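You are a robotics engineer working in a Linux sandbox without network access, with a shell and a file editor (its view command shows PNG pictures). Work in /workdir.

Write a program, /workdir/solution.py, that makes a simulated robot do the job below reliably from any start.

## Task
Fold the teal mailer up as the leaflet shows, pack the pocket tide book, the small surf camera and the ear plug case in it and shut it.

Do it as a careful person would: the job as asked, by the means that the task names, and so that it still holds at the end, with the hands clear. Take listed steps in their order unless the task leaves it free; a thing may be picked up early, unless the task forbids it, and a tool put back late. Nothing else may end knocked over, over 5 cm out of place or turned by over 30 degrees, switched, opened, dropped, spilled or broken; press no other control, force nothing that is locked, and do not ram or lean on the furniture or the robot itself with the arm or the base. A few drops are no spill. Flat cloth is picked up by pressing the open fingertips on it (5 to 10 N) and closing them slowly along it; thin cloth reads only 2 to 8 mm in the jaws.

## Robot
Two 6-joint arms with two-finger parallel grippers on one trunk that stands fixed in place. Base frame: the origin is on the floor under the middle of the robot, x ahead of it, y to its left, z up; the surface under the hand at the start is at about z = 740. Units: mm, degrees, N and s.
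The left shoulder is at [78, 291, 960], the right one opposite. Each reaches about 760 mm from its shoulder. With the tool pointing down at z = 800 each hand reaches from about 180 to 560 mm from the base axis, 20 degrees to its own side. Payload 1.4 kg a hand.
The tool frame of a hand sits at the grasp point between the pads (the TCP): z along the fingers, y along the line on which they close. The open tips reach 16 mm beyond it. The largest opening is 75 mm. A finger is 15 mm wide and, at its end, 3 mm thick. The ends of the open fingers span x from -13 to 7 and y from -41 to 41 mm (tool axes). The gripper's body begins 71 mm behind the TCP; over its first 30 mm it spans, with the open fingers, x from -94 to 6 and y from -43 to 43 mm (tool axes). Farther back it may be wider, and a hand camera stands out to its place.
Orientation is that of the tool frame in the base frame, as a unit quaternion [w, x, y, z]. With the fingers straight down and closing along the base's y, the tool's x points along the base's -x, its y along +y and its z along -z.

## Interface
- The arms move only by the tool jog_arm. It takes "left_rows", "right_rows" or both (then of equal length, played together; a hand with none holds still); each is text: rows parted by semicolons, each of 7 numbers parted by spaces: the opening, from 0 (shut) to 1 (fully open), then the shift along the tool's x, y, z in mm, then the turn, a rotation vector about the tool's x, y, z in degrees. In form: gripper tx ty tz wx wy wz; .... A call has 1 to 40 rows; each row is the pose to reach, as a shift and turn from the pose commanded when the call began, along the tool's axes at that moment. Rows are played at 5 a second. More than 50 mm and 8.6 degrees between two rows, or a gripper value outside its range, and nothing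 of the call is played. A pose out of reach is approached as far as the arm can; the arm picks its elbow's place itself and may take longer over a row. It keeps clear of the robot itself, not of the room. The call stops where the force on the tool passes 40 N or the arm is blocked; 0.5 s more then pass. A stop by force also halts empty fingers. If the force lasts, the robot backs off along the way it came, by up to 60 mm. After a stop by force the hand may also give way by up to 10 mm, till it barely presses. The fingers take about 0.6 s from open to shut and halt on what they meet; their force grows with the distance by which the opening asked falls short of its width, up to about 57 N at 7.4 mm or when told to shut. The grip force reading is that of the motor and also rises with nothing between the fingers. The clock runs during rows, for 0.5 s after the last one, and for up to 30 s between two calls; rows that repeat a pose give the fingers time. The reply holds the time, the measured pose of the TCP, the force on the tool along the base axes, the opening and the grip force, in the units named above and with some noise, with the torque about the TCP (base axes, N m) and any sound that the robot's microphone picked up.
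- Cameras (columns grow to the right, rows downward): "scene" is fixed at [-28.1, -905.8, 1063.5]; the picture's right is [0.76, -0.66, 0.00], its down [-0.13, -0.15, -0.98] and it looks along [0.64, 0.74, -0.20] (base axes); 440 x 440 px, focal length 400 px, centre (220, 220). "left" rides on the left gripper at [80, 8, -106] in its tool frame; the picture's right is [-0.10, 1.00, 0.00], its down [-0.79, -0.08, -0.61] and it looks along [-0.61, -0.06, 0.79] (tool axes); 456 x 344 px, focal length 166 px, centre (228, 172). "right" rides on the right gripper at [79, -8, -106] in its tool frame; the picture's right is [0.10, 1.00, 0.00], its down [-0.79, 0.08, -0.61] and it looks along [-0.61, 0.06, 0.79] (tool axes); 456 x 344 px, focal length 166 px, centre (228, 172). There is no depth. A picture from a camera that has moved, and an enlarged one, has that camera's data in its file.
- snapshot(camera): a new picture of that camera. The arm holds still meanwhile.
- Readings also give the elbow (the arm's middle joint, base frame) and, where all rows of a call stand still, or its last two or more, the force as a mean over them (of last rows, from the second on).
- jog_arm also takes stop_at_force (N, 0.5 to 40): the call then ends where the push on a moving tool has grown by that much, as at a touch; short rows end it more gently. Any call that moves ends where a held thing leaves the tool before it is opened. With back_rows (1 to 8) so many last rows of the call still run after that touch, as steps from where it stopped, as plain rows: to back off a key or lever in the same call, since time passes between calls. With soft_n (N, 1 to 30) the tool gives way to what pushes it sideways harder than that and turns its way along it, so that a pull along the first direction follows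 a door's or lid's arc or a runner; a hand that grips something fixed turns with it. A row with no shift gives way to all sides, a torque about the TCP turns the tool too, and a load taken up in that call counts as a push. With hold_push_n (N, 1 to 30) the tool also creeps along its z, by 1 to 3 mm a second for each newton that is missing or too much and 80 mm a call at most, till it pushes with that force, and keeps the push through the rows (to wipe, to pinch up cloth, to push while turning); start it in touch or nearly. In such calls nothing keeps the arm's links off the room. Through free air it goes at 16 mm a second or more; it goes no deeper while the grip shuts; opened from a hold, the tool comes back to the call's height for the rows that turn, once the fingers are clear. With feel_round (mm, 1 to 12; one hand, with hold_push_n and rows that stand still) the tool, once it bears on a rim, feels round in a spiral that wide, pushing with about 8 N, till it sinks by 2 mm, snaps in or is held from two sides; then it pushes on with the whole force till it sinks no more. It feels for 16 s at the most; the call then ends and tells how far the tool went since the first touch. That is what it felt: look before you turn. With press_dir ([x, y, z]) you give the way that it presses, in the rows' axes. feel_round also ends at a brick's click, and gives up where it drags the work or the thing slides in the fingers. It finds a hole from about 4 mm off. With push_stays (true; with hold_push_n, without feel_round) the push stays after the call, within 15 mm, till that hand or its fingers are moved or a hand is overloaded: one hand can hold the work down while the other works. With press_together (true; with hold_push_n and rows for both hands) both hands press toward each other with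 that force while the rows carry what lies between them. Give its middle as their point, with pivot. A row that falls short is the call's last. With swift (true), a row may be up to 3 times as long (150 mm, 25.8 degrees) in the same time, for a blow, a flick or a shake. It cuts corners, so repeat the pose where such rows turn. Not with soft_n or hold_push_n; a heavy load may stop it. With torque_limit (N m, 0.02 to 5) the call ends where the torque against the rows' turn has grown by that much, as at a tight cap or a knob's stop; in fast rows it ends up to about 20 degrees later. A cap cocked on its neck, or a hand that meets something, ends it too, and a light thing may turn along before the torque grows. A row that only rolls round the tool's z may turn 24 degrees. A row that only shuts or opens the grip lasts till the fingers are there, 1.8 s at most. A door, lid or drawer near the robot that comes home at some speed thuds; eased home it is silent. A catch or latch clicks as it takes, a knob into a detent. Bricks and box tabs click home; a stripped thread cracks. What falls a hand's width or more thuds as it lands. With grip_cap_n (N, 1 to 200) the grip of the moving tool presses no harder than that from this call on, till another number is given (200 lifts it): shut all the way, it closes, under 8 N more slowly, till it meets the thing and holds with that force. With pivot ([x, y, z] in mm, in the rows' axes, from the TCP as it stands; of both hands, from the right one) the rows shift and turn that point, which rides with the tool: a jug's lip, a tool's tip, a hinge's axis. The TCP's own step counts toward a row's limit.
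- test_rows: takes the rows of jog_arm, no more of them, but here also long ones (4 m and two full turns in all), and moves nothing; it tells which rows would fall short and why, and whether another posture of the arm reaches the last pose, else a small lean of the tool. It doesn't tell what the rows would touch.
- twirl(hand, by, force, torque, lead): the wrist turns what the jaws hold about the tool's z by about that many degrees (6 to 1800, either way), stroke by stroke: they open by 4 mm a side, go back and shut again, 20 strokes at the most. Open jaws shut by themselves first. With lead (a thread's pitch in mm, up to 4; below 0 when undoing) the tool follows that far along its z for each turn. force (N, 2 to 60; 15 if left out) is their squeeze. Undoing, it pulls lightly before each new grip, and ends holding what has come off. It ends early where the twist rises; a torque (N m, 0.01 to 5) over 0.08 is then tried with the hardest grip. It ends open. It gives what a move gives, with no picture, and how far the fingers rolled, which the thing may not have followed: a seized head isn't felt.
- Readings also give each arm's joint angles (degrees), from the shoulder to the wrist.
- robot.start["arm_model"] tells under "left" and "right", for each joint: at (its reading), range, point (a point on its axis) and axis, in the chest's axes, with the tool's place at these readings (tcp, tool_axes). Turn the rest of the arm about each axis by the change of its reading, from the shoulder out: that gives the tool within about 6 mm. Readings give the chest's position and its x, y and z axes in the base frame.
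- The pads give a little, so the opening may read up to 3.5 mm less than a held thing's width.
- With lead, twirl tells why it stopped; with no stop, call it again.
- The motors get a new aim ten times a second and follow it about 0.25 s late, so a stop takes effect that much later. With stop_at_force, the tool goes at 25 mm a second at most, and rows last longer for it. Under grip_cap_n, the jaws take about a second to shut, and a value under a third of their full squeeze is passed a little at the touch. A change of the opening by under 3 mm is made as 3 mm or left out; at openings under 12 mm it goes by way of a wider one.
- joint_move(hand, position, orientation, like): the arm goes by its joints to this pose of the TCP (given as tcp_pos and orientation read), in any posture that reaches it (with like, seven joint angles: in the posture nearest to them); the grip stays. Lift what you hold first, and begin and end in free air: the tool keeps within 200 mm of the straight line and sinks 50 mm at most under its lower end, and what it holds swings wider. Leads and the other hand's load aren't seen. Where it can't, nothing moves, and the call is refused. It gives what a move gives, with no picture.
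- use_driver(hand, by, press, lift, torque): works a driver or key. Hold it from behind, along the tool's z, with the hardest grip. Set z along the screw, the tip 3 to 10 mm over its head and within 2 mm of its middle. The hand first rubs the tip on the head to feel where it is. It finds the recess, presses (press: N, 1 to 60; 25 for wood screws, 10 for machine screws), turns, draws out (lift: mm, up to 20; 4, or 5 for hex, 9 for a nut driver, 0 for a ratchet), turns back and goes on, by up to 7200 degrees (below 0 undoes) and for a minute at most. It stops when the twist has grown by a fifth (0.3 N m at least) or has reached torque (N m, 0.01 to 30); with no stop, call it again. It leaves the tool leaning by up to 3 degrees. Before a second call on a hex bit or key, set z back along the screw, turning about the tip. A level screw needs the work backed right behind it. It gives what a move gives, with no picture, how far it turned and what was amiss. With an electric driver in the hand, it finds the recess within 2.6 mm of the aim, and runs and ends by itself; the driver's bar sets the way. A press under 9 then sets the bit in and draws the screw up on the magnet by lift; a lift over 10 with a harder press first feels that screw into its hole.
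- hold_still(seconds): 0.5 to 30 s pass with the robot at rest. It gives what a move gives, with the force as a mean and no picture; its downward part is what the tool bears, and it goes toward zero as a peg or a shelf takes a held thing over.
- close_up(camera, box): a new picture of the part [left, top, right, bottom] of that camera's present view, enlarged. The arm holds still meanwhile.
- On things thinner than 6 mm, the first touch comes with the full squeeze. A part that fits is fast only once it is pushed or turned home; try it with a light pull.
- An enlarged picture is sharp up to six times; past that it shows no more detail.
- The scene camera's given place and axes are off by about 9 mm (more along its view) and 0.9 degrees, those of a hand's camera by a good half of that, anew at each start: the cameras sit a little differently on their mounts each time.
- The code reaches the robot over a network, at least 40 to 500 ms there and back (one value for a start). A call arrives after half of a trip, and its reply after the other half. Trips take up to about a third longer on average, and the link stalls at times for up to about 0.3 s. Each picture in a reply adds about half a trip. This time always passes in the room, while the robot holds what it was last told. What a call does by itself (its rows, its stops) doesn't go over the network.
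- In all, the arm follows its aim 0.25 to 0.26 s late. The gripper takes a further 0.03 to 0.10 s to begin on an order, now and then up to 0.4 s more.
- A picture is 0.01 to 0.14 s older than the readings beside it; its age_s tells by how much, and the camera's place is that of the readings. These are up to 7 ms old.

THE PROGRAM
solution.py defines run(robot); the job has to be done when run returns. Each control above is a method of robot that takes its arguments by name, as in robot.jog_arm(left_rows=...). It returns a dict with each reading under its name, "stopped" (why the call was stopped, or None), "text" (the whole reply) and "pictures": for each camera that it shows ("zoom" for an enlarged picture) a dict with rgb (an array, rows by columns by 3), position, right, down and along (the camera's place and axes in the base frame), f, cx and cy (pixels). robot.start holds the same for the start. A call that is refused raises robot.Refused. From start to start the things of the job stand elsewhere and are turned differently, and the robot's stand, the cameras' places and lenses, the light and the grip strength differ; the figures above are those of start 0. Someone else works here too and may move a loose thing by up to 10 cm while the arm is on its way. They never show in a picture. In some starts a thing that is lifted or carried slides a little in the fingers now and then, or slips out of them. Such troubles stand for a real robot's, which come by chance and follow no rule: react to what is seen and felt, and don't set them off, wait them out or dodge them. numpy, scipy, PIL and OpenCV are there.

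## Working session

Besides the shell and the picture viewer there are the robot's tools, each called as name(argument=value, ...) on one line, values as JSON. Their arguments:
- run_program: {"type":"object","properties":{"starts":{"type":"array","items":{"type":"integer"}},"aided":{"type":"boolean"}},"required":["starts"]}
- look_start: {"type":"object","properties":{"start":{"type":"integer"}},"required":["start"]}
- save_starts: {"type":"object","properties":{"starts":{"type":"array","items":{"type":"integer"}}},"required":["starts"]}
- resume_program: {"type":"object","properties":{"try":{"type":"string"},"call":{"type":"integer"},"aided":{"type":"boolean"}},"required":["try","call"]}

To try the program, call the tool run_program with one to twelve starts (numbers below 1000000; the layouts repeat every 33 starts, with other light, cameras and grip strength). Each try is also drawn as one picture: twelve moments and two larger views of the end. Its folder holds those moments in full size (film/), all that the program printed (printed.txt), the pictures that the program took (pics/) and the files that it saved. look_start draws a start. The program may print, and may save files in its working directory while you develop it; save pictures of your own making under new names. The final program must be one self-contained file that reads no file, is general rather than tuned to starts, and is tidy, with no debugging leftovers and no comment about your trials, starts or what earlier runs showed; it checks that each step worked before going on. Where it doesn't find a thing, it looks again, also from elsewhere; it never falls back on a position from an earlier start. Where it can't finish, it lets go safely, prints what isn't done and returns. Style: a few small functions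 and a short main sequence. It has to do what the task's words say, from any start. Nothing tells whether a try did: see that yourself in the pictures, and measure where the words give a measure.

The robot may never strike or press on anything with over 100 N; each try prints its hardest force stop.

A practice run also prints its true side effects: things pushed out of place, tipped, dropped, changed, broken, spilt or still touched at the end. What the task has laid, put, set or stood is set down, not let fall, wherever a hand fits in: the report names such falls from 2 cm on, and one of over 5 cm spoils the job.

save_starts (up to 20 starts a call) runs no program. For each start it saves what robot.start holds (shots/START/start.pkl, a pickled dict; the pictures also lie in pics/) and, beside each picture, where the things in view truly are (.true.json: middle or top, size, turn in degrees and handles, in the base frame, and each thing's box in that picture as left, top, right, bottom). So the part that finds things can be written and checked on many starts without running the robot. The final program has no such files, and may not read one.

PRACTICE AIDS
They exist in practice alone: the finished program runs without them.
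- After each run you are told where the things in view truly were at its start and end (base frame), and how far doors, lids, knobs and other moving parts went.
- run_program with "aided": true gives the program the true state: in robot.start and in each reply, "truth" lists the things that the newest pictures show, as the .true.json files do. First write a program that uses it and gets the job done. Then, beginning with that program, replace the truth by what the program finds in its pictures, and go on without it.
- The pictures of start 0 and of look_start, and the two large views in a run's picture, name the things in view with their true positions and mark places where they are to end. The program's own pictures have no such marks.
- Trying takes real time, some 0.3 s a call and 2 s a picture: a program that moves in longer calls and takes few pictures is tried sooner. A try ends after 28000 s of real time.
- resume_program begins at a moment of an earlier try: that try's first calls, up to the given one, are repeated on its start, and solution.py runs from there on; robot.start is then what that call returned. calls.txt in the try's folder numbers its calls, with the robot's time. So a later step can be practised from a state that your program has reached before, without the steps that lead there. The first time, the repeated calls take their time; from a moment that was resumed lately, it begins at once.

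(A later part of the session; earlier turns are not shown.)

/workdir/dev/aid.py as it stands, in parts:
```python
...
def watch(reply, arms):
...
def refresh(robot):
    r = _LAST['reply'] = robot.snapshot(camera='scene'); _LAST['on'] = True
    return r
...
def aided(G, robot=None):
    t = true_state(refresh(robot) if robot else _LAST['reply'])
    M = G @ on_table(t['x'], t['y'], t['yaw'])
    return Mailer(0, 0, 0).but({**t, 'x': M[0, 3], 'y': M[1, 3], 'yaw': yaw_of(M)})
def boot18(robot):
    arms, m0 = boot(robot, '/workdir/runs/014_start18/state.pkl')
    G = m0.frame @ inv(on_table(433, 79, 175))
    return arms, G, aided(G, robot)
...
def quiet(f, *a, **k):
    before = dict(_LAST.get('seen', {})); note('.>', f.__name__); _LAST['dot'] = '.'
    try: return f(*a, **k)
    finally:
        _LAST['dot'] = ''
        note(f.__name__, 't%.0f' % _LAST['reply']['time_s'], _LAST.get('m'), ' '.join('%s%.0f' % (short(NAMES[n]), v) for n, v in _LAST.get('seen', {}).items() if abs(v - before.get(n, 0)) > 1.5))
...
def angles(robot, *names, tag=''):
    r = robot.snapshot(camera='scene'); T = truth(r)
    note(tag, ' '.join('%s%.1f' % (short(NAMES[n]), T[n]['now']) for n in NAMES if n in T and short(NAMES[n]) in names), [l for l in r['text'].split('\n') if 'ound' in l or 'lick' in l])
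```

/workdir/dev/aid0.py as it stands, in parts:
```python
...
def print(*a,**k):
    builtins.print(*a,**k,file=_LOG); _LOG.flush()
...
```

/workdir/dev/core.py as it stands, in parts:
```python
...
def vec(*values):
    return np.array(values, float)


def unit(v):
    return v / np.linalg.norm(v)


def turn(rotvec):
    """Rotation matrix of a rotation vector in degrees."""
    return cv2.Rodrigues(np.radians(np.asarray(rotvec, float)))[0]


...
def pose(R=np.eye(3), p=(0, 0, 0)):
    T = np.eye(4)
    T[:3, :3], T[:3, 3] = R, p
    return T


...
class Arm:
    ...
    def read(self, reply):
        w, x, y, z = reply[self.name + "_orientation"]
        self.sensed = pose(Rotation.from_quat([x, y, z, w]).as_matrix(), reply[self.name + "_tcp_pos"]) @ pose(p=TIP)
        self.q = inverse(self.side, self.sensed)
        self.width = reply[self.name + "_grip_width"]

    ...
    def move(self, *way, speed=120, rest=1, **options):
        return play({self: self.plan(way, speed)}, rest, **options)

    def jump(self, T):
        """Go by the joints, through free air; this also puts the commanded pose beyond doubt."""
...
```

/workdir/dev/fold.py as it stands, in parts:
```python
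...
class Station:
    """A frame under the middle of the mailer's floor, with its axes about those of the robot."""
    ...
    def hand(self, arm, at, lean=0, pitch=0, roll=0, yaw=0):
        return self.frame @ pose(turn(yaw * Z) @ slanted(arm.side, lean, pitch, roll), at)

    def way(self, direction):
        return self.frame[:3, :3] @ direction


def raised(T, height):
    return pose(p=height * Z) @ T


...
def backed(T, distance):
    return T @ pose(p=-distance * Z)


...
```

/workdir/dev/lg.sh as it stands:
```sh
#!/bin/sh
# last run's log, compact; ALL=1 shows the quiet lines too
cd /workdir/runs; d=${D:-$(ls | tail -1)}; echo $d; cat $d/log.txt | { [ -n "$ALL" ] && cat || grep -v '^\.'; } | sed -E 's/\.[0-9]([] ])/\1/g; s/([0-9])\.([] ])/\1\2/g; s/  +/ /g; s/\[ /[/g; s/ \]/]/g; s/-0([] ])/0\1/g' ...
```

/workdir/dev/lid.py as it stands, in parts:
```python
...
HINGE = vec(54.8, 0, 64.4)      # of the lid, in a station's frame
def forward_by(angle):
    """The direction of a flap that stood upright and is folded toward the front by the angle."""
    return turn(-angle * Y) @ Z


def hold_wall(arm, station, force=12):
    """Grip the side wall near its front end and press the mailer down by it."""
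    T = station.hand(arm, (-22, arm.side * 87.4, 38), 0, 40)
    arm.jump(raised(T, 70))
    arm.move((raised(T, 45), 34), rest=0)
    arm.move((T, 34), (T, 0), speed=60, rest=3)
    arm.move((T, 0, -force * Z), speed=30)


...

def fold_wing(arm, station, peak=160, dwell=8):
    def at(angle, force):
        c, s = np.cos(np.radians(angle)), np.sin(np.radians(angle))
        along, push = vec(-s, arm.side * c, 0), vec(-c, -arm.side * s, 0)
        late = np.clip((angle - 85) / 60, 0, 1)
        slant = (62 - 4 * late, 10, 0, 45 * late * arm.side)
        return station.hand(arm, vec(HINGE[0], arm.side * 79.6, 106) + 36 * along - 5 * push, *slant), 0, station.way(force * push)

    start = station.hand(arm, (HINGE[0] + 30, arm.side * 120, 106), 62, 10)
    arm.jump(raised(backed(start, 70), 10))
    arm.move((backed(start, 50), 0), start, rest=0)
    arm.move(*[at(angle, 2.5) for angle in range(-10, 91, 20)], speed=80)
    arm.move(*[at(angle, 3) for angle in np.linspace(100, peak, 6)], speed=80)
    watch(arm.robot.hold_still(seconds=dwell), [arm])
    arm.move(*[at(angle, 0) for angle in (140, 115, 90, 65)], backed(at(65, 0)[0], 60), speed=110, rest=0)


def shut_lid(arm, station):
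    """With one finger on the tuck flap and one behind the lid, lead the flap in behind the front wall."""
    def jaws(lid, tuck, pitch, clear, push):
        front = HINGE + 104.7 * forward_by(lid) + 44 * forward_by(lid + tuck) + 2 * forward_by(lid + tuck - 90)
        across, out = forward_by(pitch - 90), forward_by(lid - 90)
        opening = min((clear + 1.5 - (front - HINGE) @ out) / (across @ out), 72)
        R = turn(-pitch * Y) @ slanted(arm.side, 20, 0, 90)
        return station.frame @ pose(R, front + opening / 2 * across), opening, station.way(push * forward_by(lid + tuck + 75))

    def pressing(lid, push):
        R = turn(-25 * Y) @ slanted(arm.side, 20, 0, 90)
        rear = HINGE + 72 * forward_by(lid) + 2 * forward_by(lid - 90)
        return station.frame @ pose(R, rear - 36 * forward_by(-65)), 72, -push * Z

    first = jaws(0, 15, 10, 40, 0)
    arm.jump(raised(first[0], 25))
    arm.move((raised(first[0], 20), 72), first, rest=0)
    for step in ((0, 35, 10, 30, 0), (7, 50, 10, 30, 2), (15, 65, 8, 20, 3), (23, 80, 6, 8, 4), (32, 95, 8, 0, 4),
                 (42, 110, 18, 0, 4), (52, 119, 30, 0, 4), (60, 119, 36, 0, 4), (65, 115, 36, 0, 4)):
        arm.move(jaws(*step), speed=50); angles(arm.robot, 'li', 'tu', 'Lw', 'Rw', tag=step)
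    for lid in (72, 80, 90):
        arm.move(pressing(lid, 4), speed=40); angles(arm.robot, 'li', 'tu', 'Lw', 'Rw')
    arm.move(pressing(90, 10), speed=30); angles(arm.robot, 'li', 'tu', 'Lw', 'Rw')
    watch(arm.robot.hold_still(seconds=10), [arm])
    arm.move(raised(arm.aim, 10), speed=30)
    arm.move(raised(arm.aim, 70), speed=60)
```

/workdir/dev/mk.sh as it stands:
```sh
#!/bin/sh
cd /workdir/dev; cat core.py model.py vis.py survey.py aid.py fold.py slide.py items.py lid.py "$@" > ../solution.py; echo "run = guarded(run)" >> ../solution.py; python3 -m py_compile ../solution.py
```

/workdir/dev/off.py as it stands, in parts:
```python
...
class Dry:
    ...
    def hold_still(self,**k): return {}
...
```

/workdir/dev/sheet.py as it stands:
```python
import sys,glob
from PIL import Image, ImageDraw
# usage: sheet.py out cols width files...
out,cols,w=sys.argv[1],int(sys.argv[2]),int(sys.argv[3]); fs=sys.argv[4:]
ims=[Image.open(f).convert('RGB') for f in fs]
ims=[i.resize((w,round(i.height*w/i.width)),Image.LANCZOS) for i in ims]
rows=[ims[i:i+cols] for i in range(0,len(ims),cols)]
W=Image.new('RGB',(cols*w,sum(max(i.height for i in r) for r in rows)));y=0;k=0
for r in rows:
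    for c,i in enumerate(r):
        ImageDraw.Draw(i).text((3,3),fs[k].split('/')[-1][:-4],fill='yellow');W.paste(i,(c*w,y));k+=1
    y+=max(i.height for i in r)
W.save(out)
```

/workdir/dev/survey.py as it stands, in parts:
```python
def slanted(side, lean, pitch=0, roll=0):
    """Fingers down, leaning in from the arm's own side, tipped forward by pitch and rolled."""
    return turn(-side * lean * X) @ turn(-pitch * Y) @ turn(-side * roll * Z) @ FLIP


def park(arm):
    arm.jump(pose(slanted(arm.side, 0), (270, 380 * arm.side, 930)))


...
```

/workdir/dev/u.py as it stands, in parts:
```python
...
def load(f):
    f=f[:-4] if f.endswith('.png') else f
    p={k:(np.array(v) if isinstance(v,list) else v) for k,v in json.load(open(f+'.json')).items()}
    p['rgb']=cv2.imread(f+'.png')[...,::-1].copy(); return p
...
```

```bash
cd /workdir/dev; ./lg.sh 90
```

```text
064_start18
case [325 637 -177]
pick t544 [428 29 -90 0] Ro90 Rt90 Ri90
True 44.0
stow t560 [432 29 -90 0] fr89 ba89 Lo90 Lt89 Li90
park t561 [432 29 -90 0] 
camera [320 -334 179]
pick t568 [432 29 -90 0] 
True 57.4
stow t584 [432 29 -90 0] 
park t586 [432 29 -90 0] 
t587 r[413 16 912] e[-4 1 2] F[-6 -5 -2] w66
t588 r[413 16 913] e[-4 1 3] F[-2 -1 0] w75
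(array([3., -42., 11]), 179.0, 0)
(array([-16., 26., 15]), -90.0, 0)
(array([29., 23., 12]), 130.0, 0)
t590 r[274 -383 929] e[4 -3 0] F[2 -1 1] w75
hold_wall t597 [432 32 -90 0] 
t599 l[500 146 991] e[0 1 2] F[-3 0 -1] w54
t600 l[500 76 931] e[-1 0 0] F[1 0 1] w50
t602 l[499 77 928] e[-1 0 -2] F[-5 2 0] w2
t607 l[483 79 916] e[3 3 3] F[0 0 0] w2 tu80
t616 l[483 79 916] e[3 3 3] F[-1 1 2] w2
t618 l[490 78 926] e[3 2 0] F[-2 1 0] w2 tu40
t620 l[489 77 925] e[1 1 -1] F[-3 0 1] w50
t622 l[454 137 967] e[1 0 1] F[2 -1 0] w50
t623 l[516 218 890] e[0 0 2] F[-4 -2 1] w50
t625 l[528 155 845] e[-1 0 0] F[1 0 1] w0
t627 l[484 125 853] e[19 5 7] F[8 5 -2] w0 li14 Lw12
t630 l[514 112 860] e[29 29 14] F[-2 8 3] w0 M(435 30 -91 t1) li0 Lw70
t639 l[514 112 860] e[29 29 14] F[-1 6 2] w0
t642 l[460 187 873] e[1 0 0] F[4 1 -2] w0 M(429 32 -88 t0) ba91 Lw39
park t644 [429 32 -88 0] 
release_wall t648 [429 32 -88 0] 
park t649 [429 32 -88 0] 
hold_wall t657 [429 29 -88 0] 
t658 r[527 -139 893] e[0 -1 5] F[-2 0 2] w34
t660 r[533 -76 844] e[-1 0 -1] F[2 -1 1] w0
t662 r[488 -49 855] e[20 -4 9] F[7 -3 0] w0 li14 Rw12
t666 r[517 -31 862] e[32 -24 16] F[0 -8 4] w0 M(433 33 -85 t2) li0 Rw71
t674 r[517 -31 862] e[32 -24 16] F[-1 -7 2] w0
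t678 r[467 -112 873] e[1 0 0] F[0 0 -2] w0 M(427 31 -89 t0) Rw40
park t679 [427 31 -89 0] 
release_wall t684 [427 31 -89 0] 
park t685 [427 31 -89 0] 
t687 l[513 40 987] e[0 1 5] F[-4 2 0] w34
t688 l[512 41 954] e[-1 1 -2] F[1 -1 1] w51
t690 l[499 40 949] e[-1 1 -1] F[6 -3 1] w56
(0, 35, 10, 30, 0) li0 tu40 Rw40 Lw39 []
t691 l[473 40 934] e[-7 1 -5] F[5 -4 2] w64 li11 tu53
(7, 50, 10, 30, 2) li10 tu53 Rw40 Lw39 []
t693 l[449 39 913] e[-8 1 -6] F[3 -1 2] w61 li21 tu64
(15, 65, 8, 20, 3) li21 tu64 Rw40 Lw39 []
t695 l[438 38 894] e[-2 1 -1] F[4 -1 5] w55 li26 tu80
(23, 80, 6, 8, 4) li26 tu80 Rw39 Lw38 []
t697 l[434 38 873] e[4 1 2] F[2 -1 4] w50 tu105 Rw38 Lw38
(32, 95, 8, 0, 4) li26 tu105 Rw37 Lw37 []
t698 l[442 37 860] e[14 0 9] F[2 -2 2] w47 tu127
(42, 110, 18, 0, 4) li26 tu127 Rw37 Lw37 []
t700 l[447 36 855] e[21 0 19] F[1 0 2] w43 tu137 |stopped in row 4 (left hand): the held thing left the tool; the commanded pose is now the measured one
t701 l[446 36 855] e[21 0 18] F[2 1 0] w43
(52, 119, 30, 0, 4) li27 tu137 Rw36 Lw36 []
t703 l[451 36 855] e[28 0 29] F[2 1 5] w43 li28 tu145 Rw36 Lw36
(60, 119, 36, 0, 4) li28 tu144 Rw35 Lw35 []
t705 l[449 36 846] e[29 0 27] F[2 1 4] w49 M(428 31 -88 t3) tu132 Rw33 Lw33
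(65, 115, 36, 0, 4) li29 tu131 Rw33 Lw33 []
t707 l[408 34 821] e[11 -1 8] F[1 0 2] w72 M(390 30 -89 t0) tu87
 li27 tu86 Rw32 Lw31 []
t708 l[408 33 818] e[14 -1 14] F[-1 2 12] w72 tu89
 li28 tu89 Rw32 Lw31 []
t710 l[409 34 816] e[16 -1 25] F[-5 3 16] w72 li31
 li30 tu89 Rw31 Lw31 []
t711 l[409 37 814] e[16 1 23] F[-6 2 21] w72 Rw31 Lw31
 li31 tu89 Rw31 Lw30 []
t722 l[409 37 814] e[16 1 23] F[-3 2 20] w72
t724 l[410 34 818] e[17 0 17] F[0 2 1] w72
t726 l[394 36 872] e[1 1 1] F[1 0 -1] w72 M(377 30 -90 t0) li17 tu81
t727 l[270 382 926] e[0 2 -4] F[4 -1 0] w72 M(377 33 -91 t0) li13
```

```bash
cd /workdir/dev
grep -n -E " 5(89|90|91)\." ../runs/064_start18/calls.txt; grep -E " 6(08|07|22)\." ../runs/064_start18/calls.txt
python3 - <<'E'
s=open('lid.py').read()
a=s.index('def fold_wing'); b=s.index('def shut_lid')
s=s[:a]+'''def fold_wing(arm, station, peak=155, dwell=8):
    def at(angle, force):
        c, s = np.cos(np.radians(angle)), np.sin(np.radians(angle))
        along, push = vec(-s, arm.side * c, 0), vec(-c, -arm.side * s, 0)
        late = np.clip((angle - 85) / 60, 0, 1)
        slant = (62 - 4 * late, 4 + 6 * late, 0, 45 * late * arm.side)
        root = vec(HINGE[0] - 1.5 * force * c, arm.side * 79.6, 106)
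        return station.hand(arm, root + 40 * along - 5 * push, *slant), 0, station.way(force * push)

    start = station.hand(arm, (HINGE[0] + 30, arm.side * 120, 106), 62, 4)
    arm.jump(raised(backed(start, 70), 10))
    arm.move((backed(start, 50), 0), start, at(-5, 0), rest=0)
    force = 3.5
    for angle in np.linspace(10, peak, 10):
        arm.move(at(angle, force), speed=80)
        lag = (arm.aim - arm.at)[:3, 3] @ unit(arm.force)
        angles(arm.robot, 'li', 'Lw', 'Rw', tag='%.0f f%.1f lag%.0f' % (angle, force, lag))
        force = np.clip(force + 0.15 * lag, 2, 8)
    watch(arm.robot.hold_still(seconds=dwell), [arm])
    arm.move(*[at(angle, 0) for angle in (140, 115, 90, 65)], backed(at(65, 0)[0], 60), speed=110, rest=0)


'''+s[b:]
open('lid.py','w').write(s)
E
cat > e27.py <<'E'
def run(robot):
    arms, G, m = boot18(robot); L, R = arms
    for arm in arms:
        S = Station(aided(G, robot))
        quiet(hold_wall, arm.other, S)
        if arm is L: quiet(fold_tuck, arm, S)
        fold_wing(arm, S); quiet(park, arm)
        quiet(release_wall, arm.other); quiet(park, arm.other)
    shut_lid(L, Station(aided(G, robot))); park(L)
    robot.hold_still(seconds=20); refresh(robot)
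E
./mk.sh e27.py; python3 smoke.py 063_start18
```

```text
287:287 590.1 s joint_move
288:288 590.3 s snapshot
289:289 591.8 s joint_move
tilted left [514.  37. 982.] 4
```

resume_program(try="064_start18", call=287, aided=true)

```text
start 18: the program ran to its end; ended at 766 s after 112 calls; force stops 0; side effects: none; picture: runs/065_start18/film.png
truly, at the start (base frame, mm): teal mailer middle [433.0, 79.0, 741.0], turned 175.0 degrees; pocket tide book middle [633.0, 312.0, 748.0], turned 135.0 degrees; teal mailer inside top [432.0, 75.0, 743.0], turned 175.0 degrees; small surf camera middle [420.0, -291.0, 752.0], turned 172.0 degrees; ear plug case middle [297.0, 305.0, 749.0], turned -176.0 degrees; teal mailer right back ear middle [315.0, 4.0, 741.0], turned to 0.0 degrees (shut 90.0, open 0.0); teal mailer right lid wing middle [316.0, -82.0, 741.0], turned to 0.0 degrees (shut 90.0, open 0.0); teal mailer right wall top middle [276.0, 92.0, 741.0], turned to -0.0 degrees (shut 90.0, open 0.0); teal mailer right inner wall middle [242.0, 95.0, 741.0], turned to -0.0 degrees (shut 90.0, open 0.0); teal mailer right outer wall middle [311.0, 89.0, 741.0], turned to -0.0 degrees (shut 90.0, open 0.0); teal mailer right front ear middle [329.0, 172.0, 741.0], turned to -0.0 degrees (shut 90.0, open 0.0); teal mailer back wall middle [426.0, -7.0, 741.0], turned to -0.0 degrees (shut 90.0, open 0.0); teal mailer lid middle [418.0, -90.0, 741.0], turned to -0.0 degrees (shut 90.0, open 0.0); teal mailer front wall middle [440.0, 164.0, 741.0], turned to 0.0 degrees (shut 90.0, open 0.0); teal mailer tuck flap middle [412.0, -170.0, 741.0], turned to -0.0 degrees (shut 90.0, open 0.0); teal mailer left lid wing middle [521.0, -99.0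, 741.0], turned to 0.0 degrees (shut 90.0, open 0.0)
truly, at the end (base frame, mm): teal mailer middle [468.0, 29.0, 741.0], turned -92.0 degrees; pocket tide book middle [468.0, -13.0, 751.0], turned 177.0 degrees; teal mailer inside top [472.0, 29.0, 743.0], turned -92.0 degrees; small surf camera middle [450.0, 55.0, 755.0], turned -93.0 degrees; ear plug case middle [496.0, 51.0, 752.0], turned 128.0 degrees; teal mailer left lid wing middle [467.0, 109.0, 815.0], turned to 89.0 degrees (shut 90.0, open 0.0); teal mailer left wall top middle [471.0, 117.0, 805.0], turned to 88.3 degrees (shut 90.0, open 0.0); teal mailer left outer wall middle [471.0, 120.0, 773.0], turned to 89.6 degrees (shut 90.0, open 0.0); teal mailer left inner wall middle [471.0, 113.0, 774.0], turned to 91.0 degrees (shut 90.0, open 0.0); teal mailer tuck flap middle [406.0, 31.0, 862.0], turned to 38.2 degrees (shut 90.0, open 0.0); teal mailer right wall top middle [465.0, -58.0, 805.0], turned to 88.3 degrees (shut 90.0, open 0.0); teal mailer front wall middle [414.0, 31.0, 773.0], turned to 90.8 degrees (shut 90.0, open 0.0); teal mailer right lid wing middle [461.0, -48.0, 815.0], turned to 94.6 degrees (shut 90.0, open 0.0); teal mailer right outer wall middle [465.0, -62.0, 773.0], turned to 89.6 degrees (shut 90.0, open 0.0); teal mailer lid middle [477.0, 29.0, 834.0], turned to 54.3 degrees (shut 90.0, open 0.0); teal mailer right inner wall middle [465.0, -54.0, 774.0], turned to 91.1 degrees (shut 90.0, open 0.0)
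truly, parts that move: teal mailer right back ear turns from 90 (shut) to 0 (open) degrees: 0 at the start, 0 to 0 on the way, 0 at the end; teal mailer right lid wing turns from 90 (shut) to 0 (open) degrees: 0 at the start, 0 to 159.1 on the way, 94.6 at the end; teal mailer right wall top turns from 90 (shut) to 0 (open) degrees: -0 at the start, -0 to 89.5 on the way, 88.3 at the end; teal mailer right inner wall turns from 90 (shut) to 0 (open) degrees: -0 at the start, -0 to 91.2 on the way, 91.1 at the end; teal mailer right outer wall turns from 90 (shut) to 0 (open) degrees: -0 at the start, -0 to 90 on the way, 89.6 at the end; teal mailer right front ear turns from 90 (shut) to 0 (open) degrees: -0 at the start, -0 to -0 on the way, -0 at the end; teal mailer back wall turns from 90 (shut) to 0 (open) degrees: -0 at the start, -0 to 91.2 on the way, 91.1 at the end; teal mailer lid turns from 90 (shut) to 0 (open) degrees: -0 at the start, -3.5 to 87.4 on the way, 54.3 at the end
```

```bash
cd /workdir/dev; ./lg.sh 120 | grep -v '^t[0-9]* [lr].* w[0-9]*$' | cut -c1-130
```

```text
065_start18
hold_wall t598 [432 32 -90 0] fr89 ba89 Ro90 Rt90 Ri90 Lo90 Lt89 Li90
fold_tuck t622 [432 32 -90 0] tu40
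t626 l[486 153 845] e[-6 -2 0] F[6 2 -1] w0 ba91 li6 Lw14
10 f3 lag-7 li6 Rw0 Lw14 []
t628 l[483 152 847] e[0 -1 1] F[4 1 -1] w0 Lw17
26 f2 lag-1 li7 Rw0 Lw17 []
t629 l[477 148 846] e[2 0 0] F[5 2 -1] w0 li9 Lw29
42 f2 lag2 li8 Rw0 Lw28 []
t630 l[468 140 846] e[0 0 0] F[4 3 -1] w0 li7 Lw55
58 f2 lag1 li6 Rw0 Lw54 []
t632 l[459 128 845] e[-2 -2 0] F[6 3 -2] w0 li2 Lw82
74 f2 lag-3 li2 Rw0 Lw81 []
t633 l[458 118 845] e[-2 -1 -1] F[4 2 -2] w0 Lw97
91 f2 lag-1 li1 Rw0 Lw96 []
t635 l[461 107 845] e[-1 0 0] F[2 1 -3] w0 li-1 Lw113
107 f2 lag0 li0 Rw0 Lw112 []
t636 l[465 97 845] e[-1 0 -1] F[2 1 -2] w0 Lw127
123 f2 lag0 li-1 Lw126 []
t638 l[473 88 846] e[0 0 0] F[1 0 -2] w0 ba89 li-2 Lw142
139 f2 lag0 li-2 Lw142 []
t640 l[486 79 852] e[3 -1 6] F[-2 2 -1] w0 Lw163
155 f2 lag-4 li-3 Lw163 []
t652 l[461 189 873] e[0 0 -1] F[0 0 -1] w0 Lw97
park t654 [432 32 -90 0] 
release_wall t658 [432 32 -90 0] 
park t660 [432 32 -90 0] 
hold_wall t667 [433 29 -90 0] Lw87
t670 r[511 -80 840] e[-1 -1 -5] F[7 -1 -3] w0 li0 Rw2
t672 r[493 -79 844] e[-4 1 -1] F[5 -2 -1] w0 ba91 li6 Rw14
10 f3 lag-5 li6 Rw14 Lw87 []
t673 r[488 -78 845] e[0 0 0] F[6 -1 -1] w0 Rw21
26 f2 lag0 li7 Rw21 Lw87 []
t674 r[479 -73 846] e[0 0 0] F[6 -2 -1] w0 Rw38
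42 f2 lag0 li7 Rw37 Lw87 []
t676 r[471 -66 846] e[0 0 0] F[5 -4 0] w0 Rw59
58 f2 lag0 li5 Rw58 Lw87 []
t677 r[461 -54 845] e[-4 1 0] F[6 -2 -2] w0 li2 Rw82
74 f2 lag-3 li2 Rw81 Lw87 []
t678 r[462 -43 845] e[-2 1 0] F[4 -3 0] w0 Rw97
91 f2 lag-2 li0 Rw97 Lw87 []
t680 r[463 -33 845] e[-2 0 0] F[2 -2 -1] w0 li0 Rw112
107 f2 lag0 li0 Rw111 Lw87 []
t682 r[468 -22 846] e[-1 0 0] F[2 0 -2] w0 Rw126
123 f2 lag0 li-1 Rw125 Lw87 []
t683 r[477 -12 848] e[0 1 2] F[2 0 -1] w0 li-3 Rw142
139 f2 lag-1 li-2 Rw141 Lw87 []
t685 r[487 -5 848] e[2 1 2] F[-3 -1 2] w0 Rw159
155 f2 lag-2 li-3 Rw159 Lw87 []
t698 r[468 -114 875] e[0 0 1] F[2 0 -2] w0 ba89 Rw95
park t699 [433 29 -90 0] 
release_wall t704 [433 29 -90 0] 
park t705 [433 29 -90 0] 
t709 l[506 37 947] e[0 1 -3] F[5 -3 2] w56 li1 tu42
(0, 35, 10, 30, 0) li1 tu42 Rw94 Lw87 []
t711 l[479 36 934] e[-7 0 -5] F[5 -3 2] w64 ba91 li10 tu53
(7, 50, 10, 30, 2) li10 tu52 Rw94 Lw87 []
t713 l[456 35 914] e[-7 0 -4] F[3 -1 2] w61 li20 tu64
(15, 65, 8, 20, 3) li20 tu64 Rw94 Lw87 []
t714 l[437 35 890] e[-9 0 -5] F[0 0 3] w55 li32 tu74
(23, 80, 6, 8, 4) li31 tu74 Rw94 Lw87 []
t716 l[428 36 867] e[-7 1 -4] F[1 -2 2] w50 li41 tu87
(32, 95, 8, 0, 4) li41 tu87 Rw94 Lw87 []
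t718 l[439 37 852] e[5 2 0] F[2 -1 1] w47 M(461 32 -89 t0) li54 tu81
(42, 110, 18, 0, 4) li54 tu80 Rw94 Lw88 []
t720 l[443 36 845] e[12 1 8] F[1 -2 1] w44 M(476 32 -88 t0) li62 tu74
(52, 119, 30, 0, 4) li61 tu73 Rw94 Lw88 []
t721 l[442 34 839] e[14 0 13] F[0 1 3] w44 M(480 32 -87 t0) li66 tu70
(60, 119, 36, 0, 4) li65 tu70 Rw94 Lw88 []
t722 l[440 35 830] e[14 0 11] F[0 -1 3] w48 li71 tu69 Lw89
(65, 115, 36, 0, 4) li70 tu68 Rw94 Lw88 []
t724 l[402 37 810] e[0 2 -2] F[0 0 1] w72 M(467 30 -92 t0) li80 tu48
 li79 tu48 Rw94 Lw88 []
t726 l[399 38 800] e[0 3 -3] F[1 1 6] w72 li86 tu44
 li85 tu44 Rw94 Lw88 []
t727 l[399 38 797] e[1 3 6] F[-3 2 11] w72 tu35
 li86 tu35 Rw94 Lw88 []
t729 l[399 39 795] e[0 4 4] F[-4 2 15] w72 tu30
 li87 tu28 Rw94 Lw89 []
t740 l[399 39 795] e[0 4 4] F[-4 2 15] w72 fr91 tu28
t741 l[403 34 804] e[5 0 3] F[0 0 -1] w72 li83 tu38
t743 l[400 34 872] e[1 0 1] F[0 0 -3] w72 li54
```

```bash
cd /workdir/dev
grep -n -E " 70[4-6]\." ../runs/065_start18/calls.txt
python3 - <<'E'
s=open('lid.py').read()
s=s.replace("(-22, arm.side * 87.4, 38), 0, 40)","(-24, arm.side * 87.4, 38), 0, 50)")
a=s.index('def shut_lid')
s=s[:a]+'''def shut_lid(arm, station):
    """With one finger on the tuck flap and one behind the lid, lead the flap in behind the front wall."""
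    def jaws(front, opening, pitch, force):
        R = turn(-pitch * Y) @ slanted(arm.side, 20, 0, 90)
        return station.frame @ pose(R, front + opening / 2 * forward_by(pitch - 90)), opening, station.way(force)

    def wedging(lid, tuck, pitch, clear, force):
        front = HINGE + 104.7 * forward_by(lid) + 42 * forward_by(lid + tuck) + 2 * forward_by(lid + tuck - 90)
        out = forward_by(lid - 90)
        return jaws(front, min((clear + 1.5 - (front - HINGE) @ out) / (forward_by(pitch - 90) @ out), 72), pitch, force)

    def pressing(lid, opening, pitch, push):
        rear = HINGE + 72 * forward_by(lid) + 2 * forward_by(lid - 90)
        return jaws(rear - opening * forward_by(pitch - 90), opening, pitch, push * forward_by(lid + 90))

    first = wedging(0, 15, 10, 40, 0 * Z)
    arm.jump(raised(first[0], 25))
    arm.move((raised(first[0], 20), 72), first, rest=0)
    for step in ((0, 35, 10, 30, 0), (6, 50, 10, 30, 1.5), (12, 65, 8, 20, 2.5), (15, 80, 6, 8, 3.5), (17, 95, 4, 0, 4.5),
                 (18, 110, 3, 0, 5), (20, 124, 3, 0, 5)):
        arm.move(wedging(*step[:4], -step[4] * Z), speed=50); angles(arm.robot, 'li', 'tu', tag=step)
    watch(arm.robot.hold_still(seconds=3), [arm])
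    for lid in (30, 40, 50, 58, 66):
        arm.move(wedging(lid, 124, lid - 17, 0, 2.5 * forward_by(lid + 90) - 2.5 * forward_by(lid)), speed=50); angles(arm.robot, 'li', 'tu', tag=lid)
    for step in ((67, 52, 25, 3.5), (68, 72, 20, 3.5), (80, 72, 20, 4), (90, 72, 20, 5), (90, 72, 20, 10)):
        arm.move(pressing(*step), speed=40); angles(arm.robot, 'li', 'tu', 'Lw', 'Rw')
    watch(arm.robot.hold_still(seconds=10), [arm])
    arm.move(raised(arm.aim, 10), speed=30)
    arm.move(raised(arm.aim, 70), speed=60)


'''
open('lid.py','w').write(s)
E
cat > e28.py <<'E'
def run(robot):
    arms, G, m = boot18(robot); L, R = arms
    shut_lid(L, Station(aided(G, robot))); park(L)
    robot.hold_still(seconds=20); refresh(robot)
E
./mk.sh e28.py; python3 smoke.py 063_start18
```

```text
364:364 705.1 s joint_move
365:365 705.3 s snapshot
tilted left [515.  37. 980.] 4
```

resume_program(try="065_start18", call=364, aided=true)

```text
start 18: the program ran to its end; ended at 776 s after 45 calls; force stops 0; side effects: none; picture: runs/066_start18/film.png
truly, at the start (base frame, mm): teal mailer middle [433.0, 79.0, 741.0], turned 175.0 degrees; pocket tide book middle [633.0, 312.0, 748.0], turned 135.0 degrees; teal mailer inside top [432.0, 75.0, 743.0], turned 175.0 degrees; small surf camera middle [420.0, -291.0, 752.0], turned 172.0 degrees; ear plug case middle [297.0, 305.0, 749.0], turned -176.0 degrees; teal mailer right back ear middle [315.0, 4.0, 741.0], turned to 0.0 degrees (shut 90.0, open 0.0); teal mailer right lid wing middle [316.0, -82.0, 741.0], turned to 0.0 degrees (shut 90.0, open 0.0); teal mailer right wall top middle [276.0, 92.0, 741.0], turned to -0.0 degrees (shut 90.0, open 0.0); teal mailer right inner wall middle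 [242.0, 95.0, 741.0], turned to -0.0 degrees (shut 90.0, open 0.0); teal mailer right outer wall middle [311.0, 89.0, 741.0], turned to -0.0 degrees (shut 90.0, open 0.0); teal mailer right front ear middle [329.0, 172.0, 741.0], turned to -0.0 degrees (shut 90.0, open 0.0); teal mailer back wall middle [426.0, -7.0, 741.0], turned to -0.0 degrees (shut 90.0, open 0.0); teal mailer lid middle [418.0, -90.0, 741.0], turned to -0.0 degrees (shut 90.0, open 0.0); teal mailer front wall middle [440.0, 164.0, 741.0], turned to 0.0 degrees (shut 90.0, open 0.0); teal mailer tuck flap middle [412.0, -170.0, 741.0], turned to -0.0 degrees (shut 90.0, open 0.0); teal mailer left lid wing middle [521.0, -99.0, 741.0], turned to 0.0 degrees (shut 90.0, open 0.0)
truly, at the end (base frame, mm): pocket tide book middle [448.0, -11.0, 751.0], turned 179.0 degrees; teal mailer inside top [451.0, 32.0, 743.0], turned -91.0 degrees; small surf camera middle [429.0, 56.0, 755.0], turned -90.0 degrees; ear plug case middle [475.0, 53.0, 752.0], turned 130.0 degrees; teal mailer left wall top middle [447.0, 120.0, 805.0], turned to 88.3 degrees (shut 90.0, open 0.0); teal mailer left outer wall middle [448.0, 124.0, 773.0], turned to 89.6 degrees (shut 90.0, open 0.0); teal mailer left inner wall middle [447.0, 116.0, 774.0], turned to 91.1 degrees (shut 90.0, open 0.0); teal mailer left lid wing middle [449.0, 112.0, 779.0], turned to 89.1 degrees (shut 90.0, open 0.0); teal mailer front wall middle [392.0, 33.0, 773.0], turned to 89.3 degrees (shut 90.0, open 0.0); teal mailer tuck flap middle [395.0, 33.0, 772.0], turned to 88.1 degrees (shut 90.0, open 0.0); teal mailer right wall top middle [446.0, -55.0, 805.0], turned to 88.3 degrees (shut 90.0, open 0.0); teal mailer lid middle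 [447.0, 32.0, 802.0], turned to 91.5 degrees (shut 90.0, open 0.0); teal mailer right outer wall middle [446.0, -59.0, 773.0], turned to 89.6 degrees (shut 90.0, open 0.0); teal mailer right inner wall middle [446.0, -51.0, 774.0], turned to 91.1 degrees (shut 90.0, open 0.0); teal mailer right lid wing middle [447.0, -45.0, 779.0], turned to 94.6 degrees (shut 90.0, open 0.0); teal mailer back wall middle [500.0, 32.0, 773.0], turned to 91.0 degrees (shut 90.0, open 0.0)
truly, parts that move: teal mailer right back ear turns from 90 (shut) to 0 (open) degrees: 0 at the start, 0 to 0 on the way, 0 at the end; teal mailer right lid wing turns from 90 (shut) to 0 (open) degrees: 0 at the start, 0 to 159.1 on the way, 94.6 at the end; teal mailer right wall top turns from 90 (shut) to 0 (open) degrees: -0 at the start, -0 to 89.5 on the way, 88.3 at the end; teal mailer right inner wall turns from 90 (shut) to 0 (open) degrees: -0 at the start, -0 to 91.2 on the way, 91.1 at the end; teal mailer right outer wall turns from 90 (shut) to 0 (open) degrees: -0 at the start, -0 to 90 on the way, 89.6 at the end; teal mailer right front ear turns from 90 (shut) to 0 (open) degrees: -0 at the start, -0 to -0 on the way, -0 at the end; teal mailer back wall turns from 90 (shut) to 0 (open) degrees: -0 at the start, -0 to 91.2 on the way, 91 at the end; teal mailer lid turns from 90 (shut) to 0 (open) degrees: -0 at the start, -3.5 to 91.5 on the way, 91.5 at the end
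```

```bash
cd /workdir/dev; ./lg.sh 120 | cut -c1-130
```

```text
066_start18
t707 l[520 36 985] e[0 0 5] F[-8 4 -4] w34 M(433 29 -90 t0) ba89 tu40 Rw95 Ro90 Rt88 Ri91 Lw87 Lo90 Lt88 Li91
t708 l[520 36 954] e[0 0 0] F[-8 5 -4] w51
t710 l[508 37 944] e[0 0 -5] F[2 -1 0] w54 tu43
(0, 35, 10, 30, 0) li1 tu42 []
t711 l[490 37 936] e[1 0 -2] F[6 -3 2] w62 fr89 ba91 li8 tu51
(6, 50, 10, 30, 1.5) li7 tu51 []
t713 l[471 36 921] e[0 0 -1] F[4 -1 3] w59 li15 tu65
(12, 65, 8, 20, 2.5) li14 tu64 []
t714 l[457 35 907] e[-2 0 1] F[3 -2 4] w51 li20 tu74
(15, 80, 6, 8, 3.5) li20 tu73 []
t716 l[445 36 888] e[-9 1 -4] F[-1 0 4] w45 li27 tu88
(17, 95, 4, 0, 4.5) li27 tu88 []
t717 l[441 37 871] e[-16 1 -8] F[0 -2 6] w42 li34 tu102
(18, 110, 3, 0, 5) li34 tu102 []
t719 l[439 37 863] e[-21 1 -7] F[-2 -1 6] w39 li38 tu110
(20, 124, 3, 0, 5) li38 tu109 []
t723 l[439 37 863] e[-21 1 -7] F[-1 -1 6] w39
t725 l[430 36 853] e[-19 0 -9] F[1 -2 3] w39 li48
30 li48 tu110 []
t726 l[423 36 840] e[-17 1 -11] F[2 -3 2] w39 li58
40 li58 tu109 []
t728 l[421 38 828] e[-12 3 -12] F[1 -2 1] w39 M(438 31 -91 t0) li67 tu106 Lw89
50 li67 tu105 []
t730 l[417 38 817] e[-11 3 -13] F[-1 0 3] w39 li75 tu102
58 li74 tu102 []
t731 l[422 38 815] e[-3 3 -4] F[-1 1 5] w39 M(449 32 -90 t0)
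66 li75 tu101 []
t734 l[406 40 813] e[-7 5 -9] F[0 0 1] w52 li80 tu99
 li79 tu98 Rw94 Lw88 []
t735 l[396 40 810] e[-7 5 -10] F[-2 2 1] w72 M(446 33 -91 t0)
 li80 tu97 Rw94 Lw88 []
t736 l[392 40 797] e[-6 5 -8] F[0 0 4] w72 li90 tu90
 li89 tu90 Rw94 Lw89 []
t738 l[392 40 793] e[-4 6 0] F[-2 1 10] w72 li92 tu88
 li91 tu88 Rw94 Lw89 []
t740 l[392 42 792] e[-4 7 -1] F[-4 2 15] w72
 li91 tu88 Rw94 Lw89 []
t750 l[392 42 792] e[-4 7 -1] F[-3 3 14] w72
t752 l[397 34 804] e[0 0 0] F[1 0 -2] w72
t754 l[397 34 874] e[0 0 0] F[0 1 -2] w72
t756 l[273 381 928] e[3 1 -1] F[0 0 -1] w72
```

```bash
cd /workdir/dev
cp -r /workdir/dev /workdir/dev_ctx6_backup; cat t8.py u.py; cat ../shots/1/pics/*left*.true.json | python3 -c "
import json,sys
d=json.load(sys.stdin); t=d['things'] if isinstance(d,dict) else d
print(d.keys() if isinstance(d,dict) else '')
for x in t:
    if 'wall' not in x['name'] and 'ear ' not in x['name'][8:] and 'wing' not in x['name']: print(x)
" | cut -c1-260; ls ../runs/014_start18/pics | head; python3 -c "
from PIL import Image; import glob
f=sorted(glob.glob('/workdir/runs/014_start18/pics/*zoom*.png')); print([Image.open(x).size for x in f[:1]]); print(open(f[0][:-3]+'json').read()[:600])"
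```

```text
from off import *
import pickle
tiles=[]
for n in range(33):
    d=pickle.load(open(f'/workdir/shots/{n}/start.pkl','rb'))
    v=View(d['pictures']['right'])
    step=4
    g=np.stack(np.meshgrid(np.arange(850,150,-step),np.arange(100,-650,-step),[740],indexing='ij'),-1)[:,:,0]
    im=v.colours(v.pixels(g)).astype(np.uint8).copy()
    for x in (400,500,600,700): cv2.line(im,(0,(850-x)//step),(200,(850-x)//step),(0,0,255),1)
    for y in (0,-200,-400): cv2.line(im,((100-y)//step,0),((100-y)//step,200),(0,0,255),1)
    cv2.putText(im,str(n),(2,14),0,.5,(255,0,0),2)
    tiles.append(im)
tiles+=[tiles[0]*0]*2
cv2.imwrite('/workdir/v/a.png',np.vstack([np.hstack(tiles[i:i+7]) for i in range(0,35,7)])[...,::-1])
import json,numpy as np,cv2,pickle,glob
from scipy.spatial.transform import Rotation as Ro
np.set_printoptions(precision=2,suppress=True,linewidth=170)
def load(f):
    f=f[:-4] if f.endswith('.png') else f
    p={k:(np.array(v) if isinstance(v,list) else v) for k,v in json.load(open(f+'.json')).items()}
    p['rgb']=cv2.imread(f+'.png')[...,::-1].copy(); return p
def start(s): return pickle.load(open(f'/workdir/shots/{s}/start.pkl','rb'))
def true(s):
    T={}
    for c in ['scene','left','right']:
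        for t in json.load(open(f'/workdir/shots/{s}/pics/000_{c}.true.json'))['things']: T[t['name']]=t
    return T
def save(f,im): cv2.imwrite(f,np.ascontiguousarray(im[...,::-1]))
dict_keys(['time_s', 'things'])
{'name': 'teal mailer', 'centre': [453.0, 200.0, 741.0], 'size': [181.0, 108.0, 3.0], 'yaw': -178.0, 'tilt': 0, 'foot_top_z': [740.0, 743.0], 'box': [89, 133, 159, 200]}
{'name': 'pocket tide book', 'centre': [563.0, 454.0, 748.0], 'size': [80.0, 52.0, 16.0], 'yaw': 177.0, 'tilt': 0, 'foot_top_z': [740.0, 756.0], 'box': [230, 189, 251, 214]}
{'name': 'teal mailer inside', 'top': [453.0, 196.0, 743.0], 'size': [137.0, 81.0], 'yaw': -178.0}
{'name': 'small surf camera', 'centre': [338.0, -148.0, 752.0], 'size': [58.0, 40.0, 24.0], 'yaw': -45.0, 'tilt': 0, 'foot_top_z': [740.0, 764.0]}
{'name': 'ear plug case', 'centre': [305.0, 400.0, 749.0], 'size': [46.0, 46.0, 18.0], 'yaw': 51.0, 'tilt': 0, 'foot_top_z': [740.0, 758.0], 'box': [192, 85, 219, 115]}
{'name': 'teal mailer right back ear', 'centre': [345.0, 112.0, 741.0], 'handles': [[327.0, 115.0, 741.0]], 'moves': 'turns', 'axis': [-0.04, 1.0, 0.0], 'pivot': [369.0, 111.0, 741.0], 'now': 0.0, 'shut_open': [90.0, 0.0], 'box': [53, 116, 88, 142]}
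{'name': 'teal mailer right front ear', 'centre': [339.0, 280.0, 741.0], 'handles': [[321.0, 276.0, 741.0]], 'moves': 'turns', 'axis': [-0.04, 1.0, 0.0], 'pivot': [363.0, 283.0, 741.0], 'now': -0.0, 'shut_open': [90.0, 0.0], 'box': [130, 107, 167, 135]}
{'name': 'teal mailer lid', 'centre': [459.0, 31.0, 741.0], 'moves': 'turns', 'axis': [-1.0, -0.04, 0.0], 'pivot': [458.0, 84.0, 741.0], 'now': -0.0, 'shut_open': [90.0, 0.0], 'box': [22, 145, 104, 200]}
{'name': 'teal mailer tuck flap', 'centre': [462.0, -49.0, 741.0], 'handles': [[463.0, -69.0, 741.0]], 'moves': 'turns', 'axis': [-1.0, -0.04, 0.0], 'pivot': [461.0, -21.0, 741.0], 'now': -0.0, 'shut_open': [90.0, 0.0], 'box': [6, 151, 68, 200]}
{'name': 'teal mailer left front ear', 'centre': [561.0, 289.0, 741.0], 'handles': [[580.0, 285.0, 741.0]], 'moves': 'turns', 'axis': [0.04, -1.0, 0.0], 'pivot': [537.0, 290.0, 741.0], 'now': -0.0, 'shut_open': [90.0, 0.0], 'box': [183, 195, 190, 209]}
000_left.json
000_left.png
000_right.json
000_right.png
000_scene.json
000_scene.png
004_left.json
004_left.png
005_zoom.json
005_zoom.png
[(456, 344)]
{"position": [247.7, 78.8, 1044.2], "right": [0.1084, 0.9939, -0.0198], "down": [0.7795, -0.0727, 0.6222], "along": [0.617, -0.0829, -0.7827], "f": 569.3, "cx": 228.0, "cy": 196.1, "age_s": 0.013}
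```

```bash
cd /workdir; python3 dev/sheet.py v/a.png 6 300 $(for i in $(seq 0 32); do ls shots/$i/pics/*_left.png; done | head -30)
```

```text
(no output)
```

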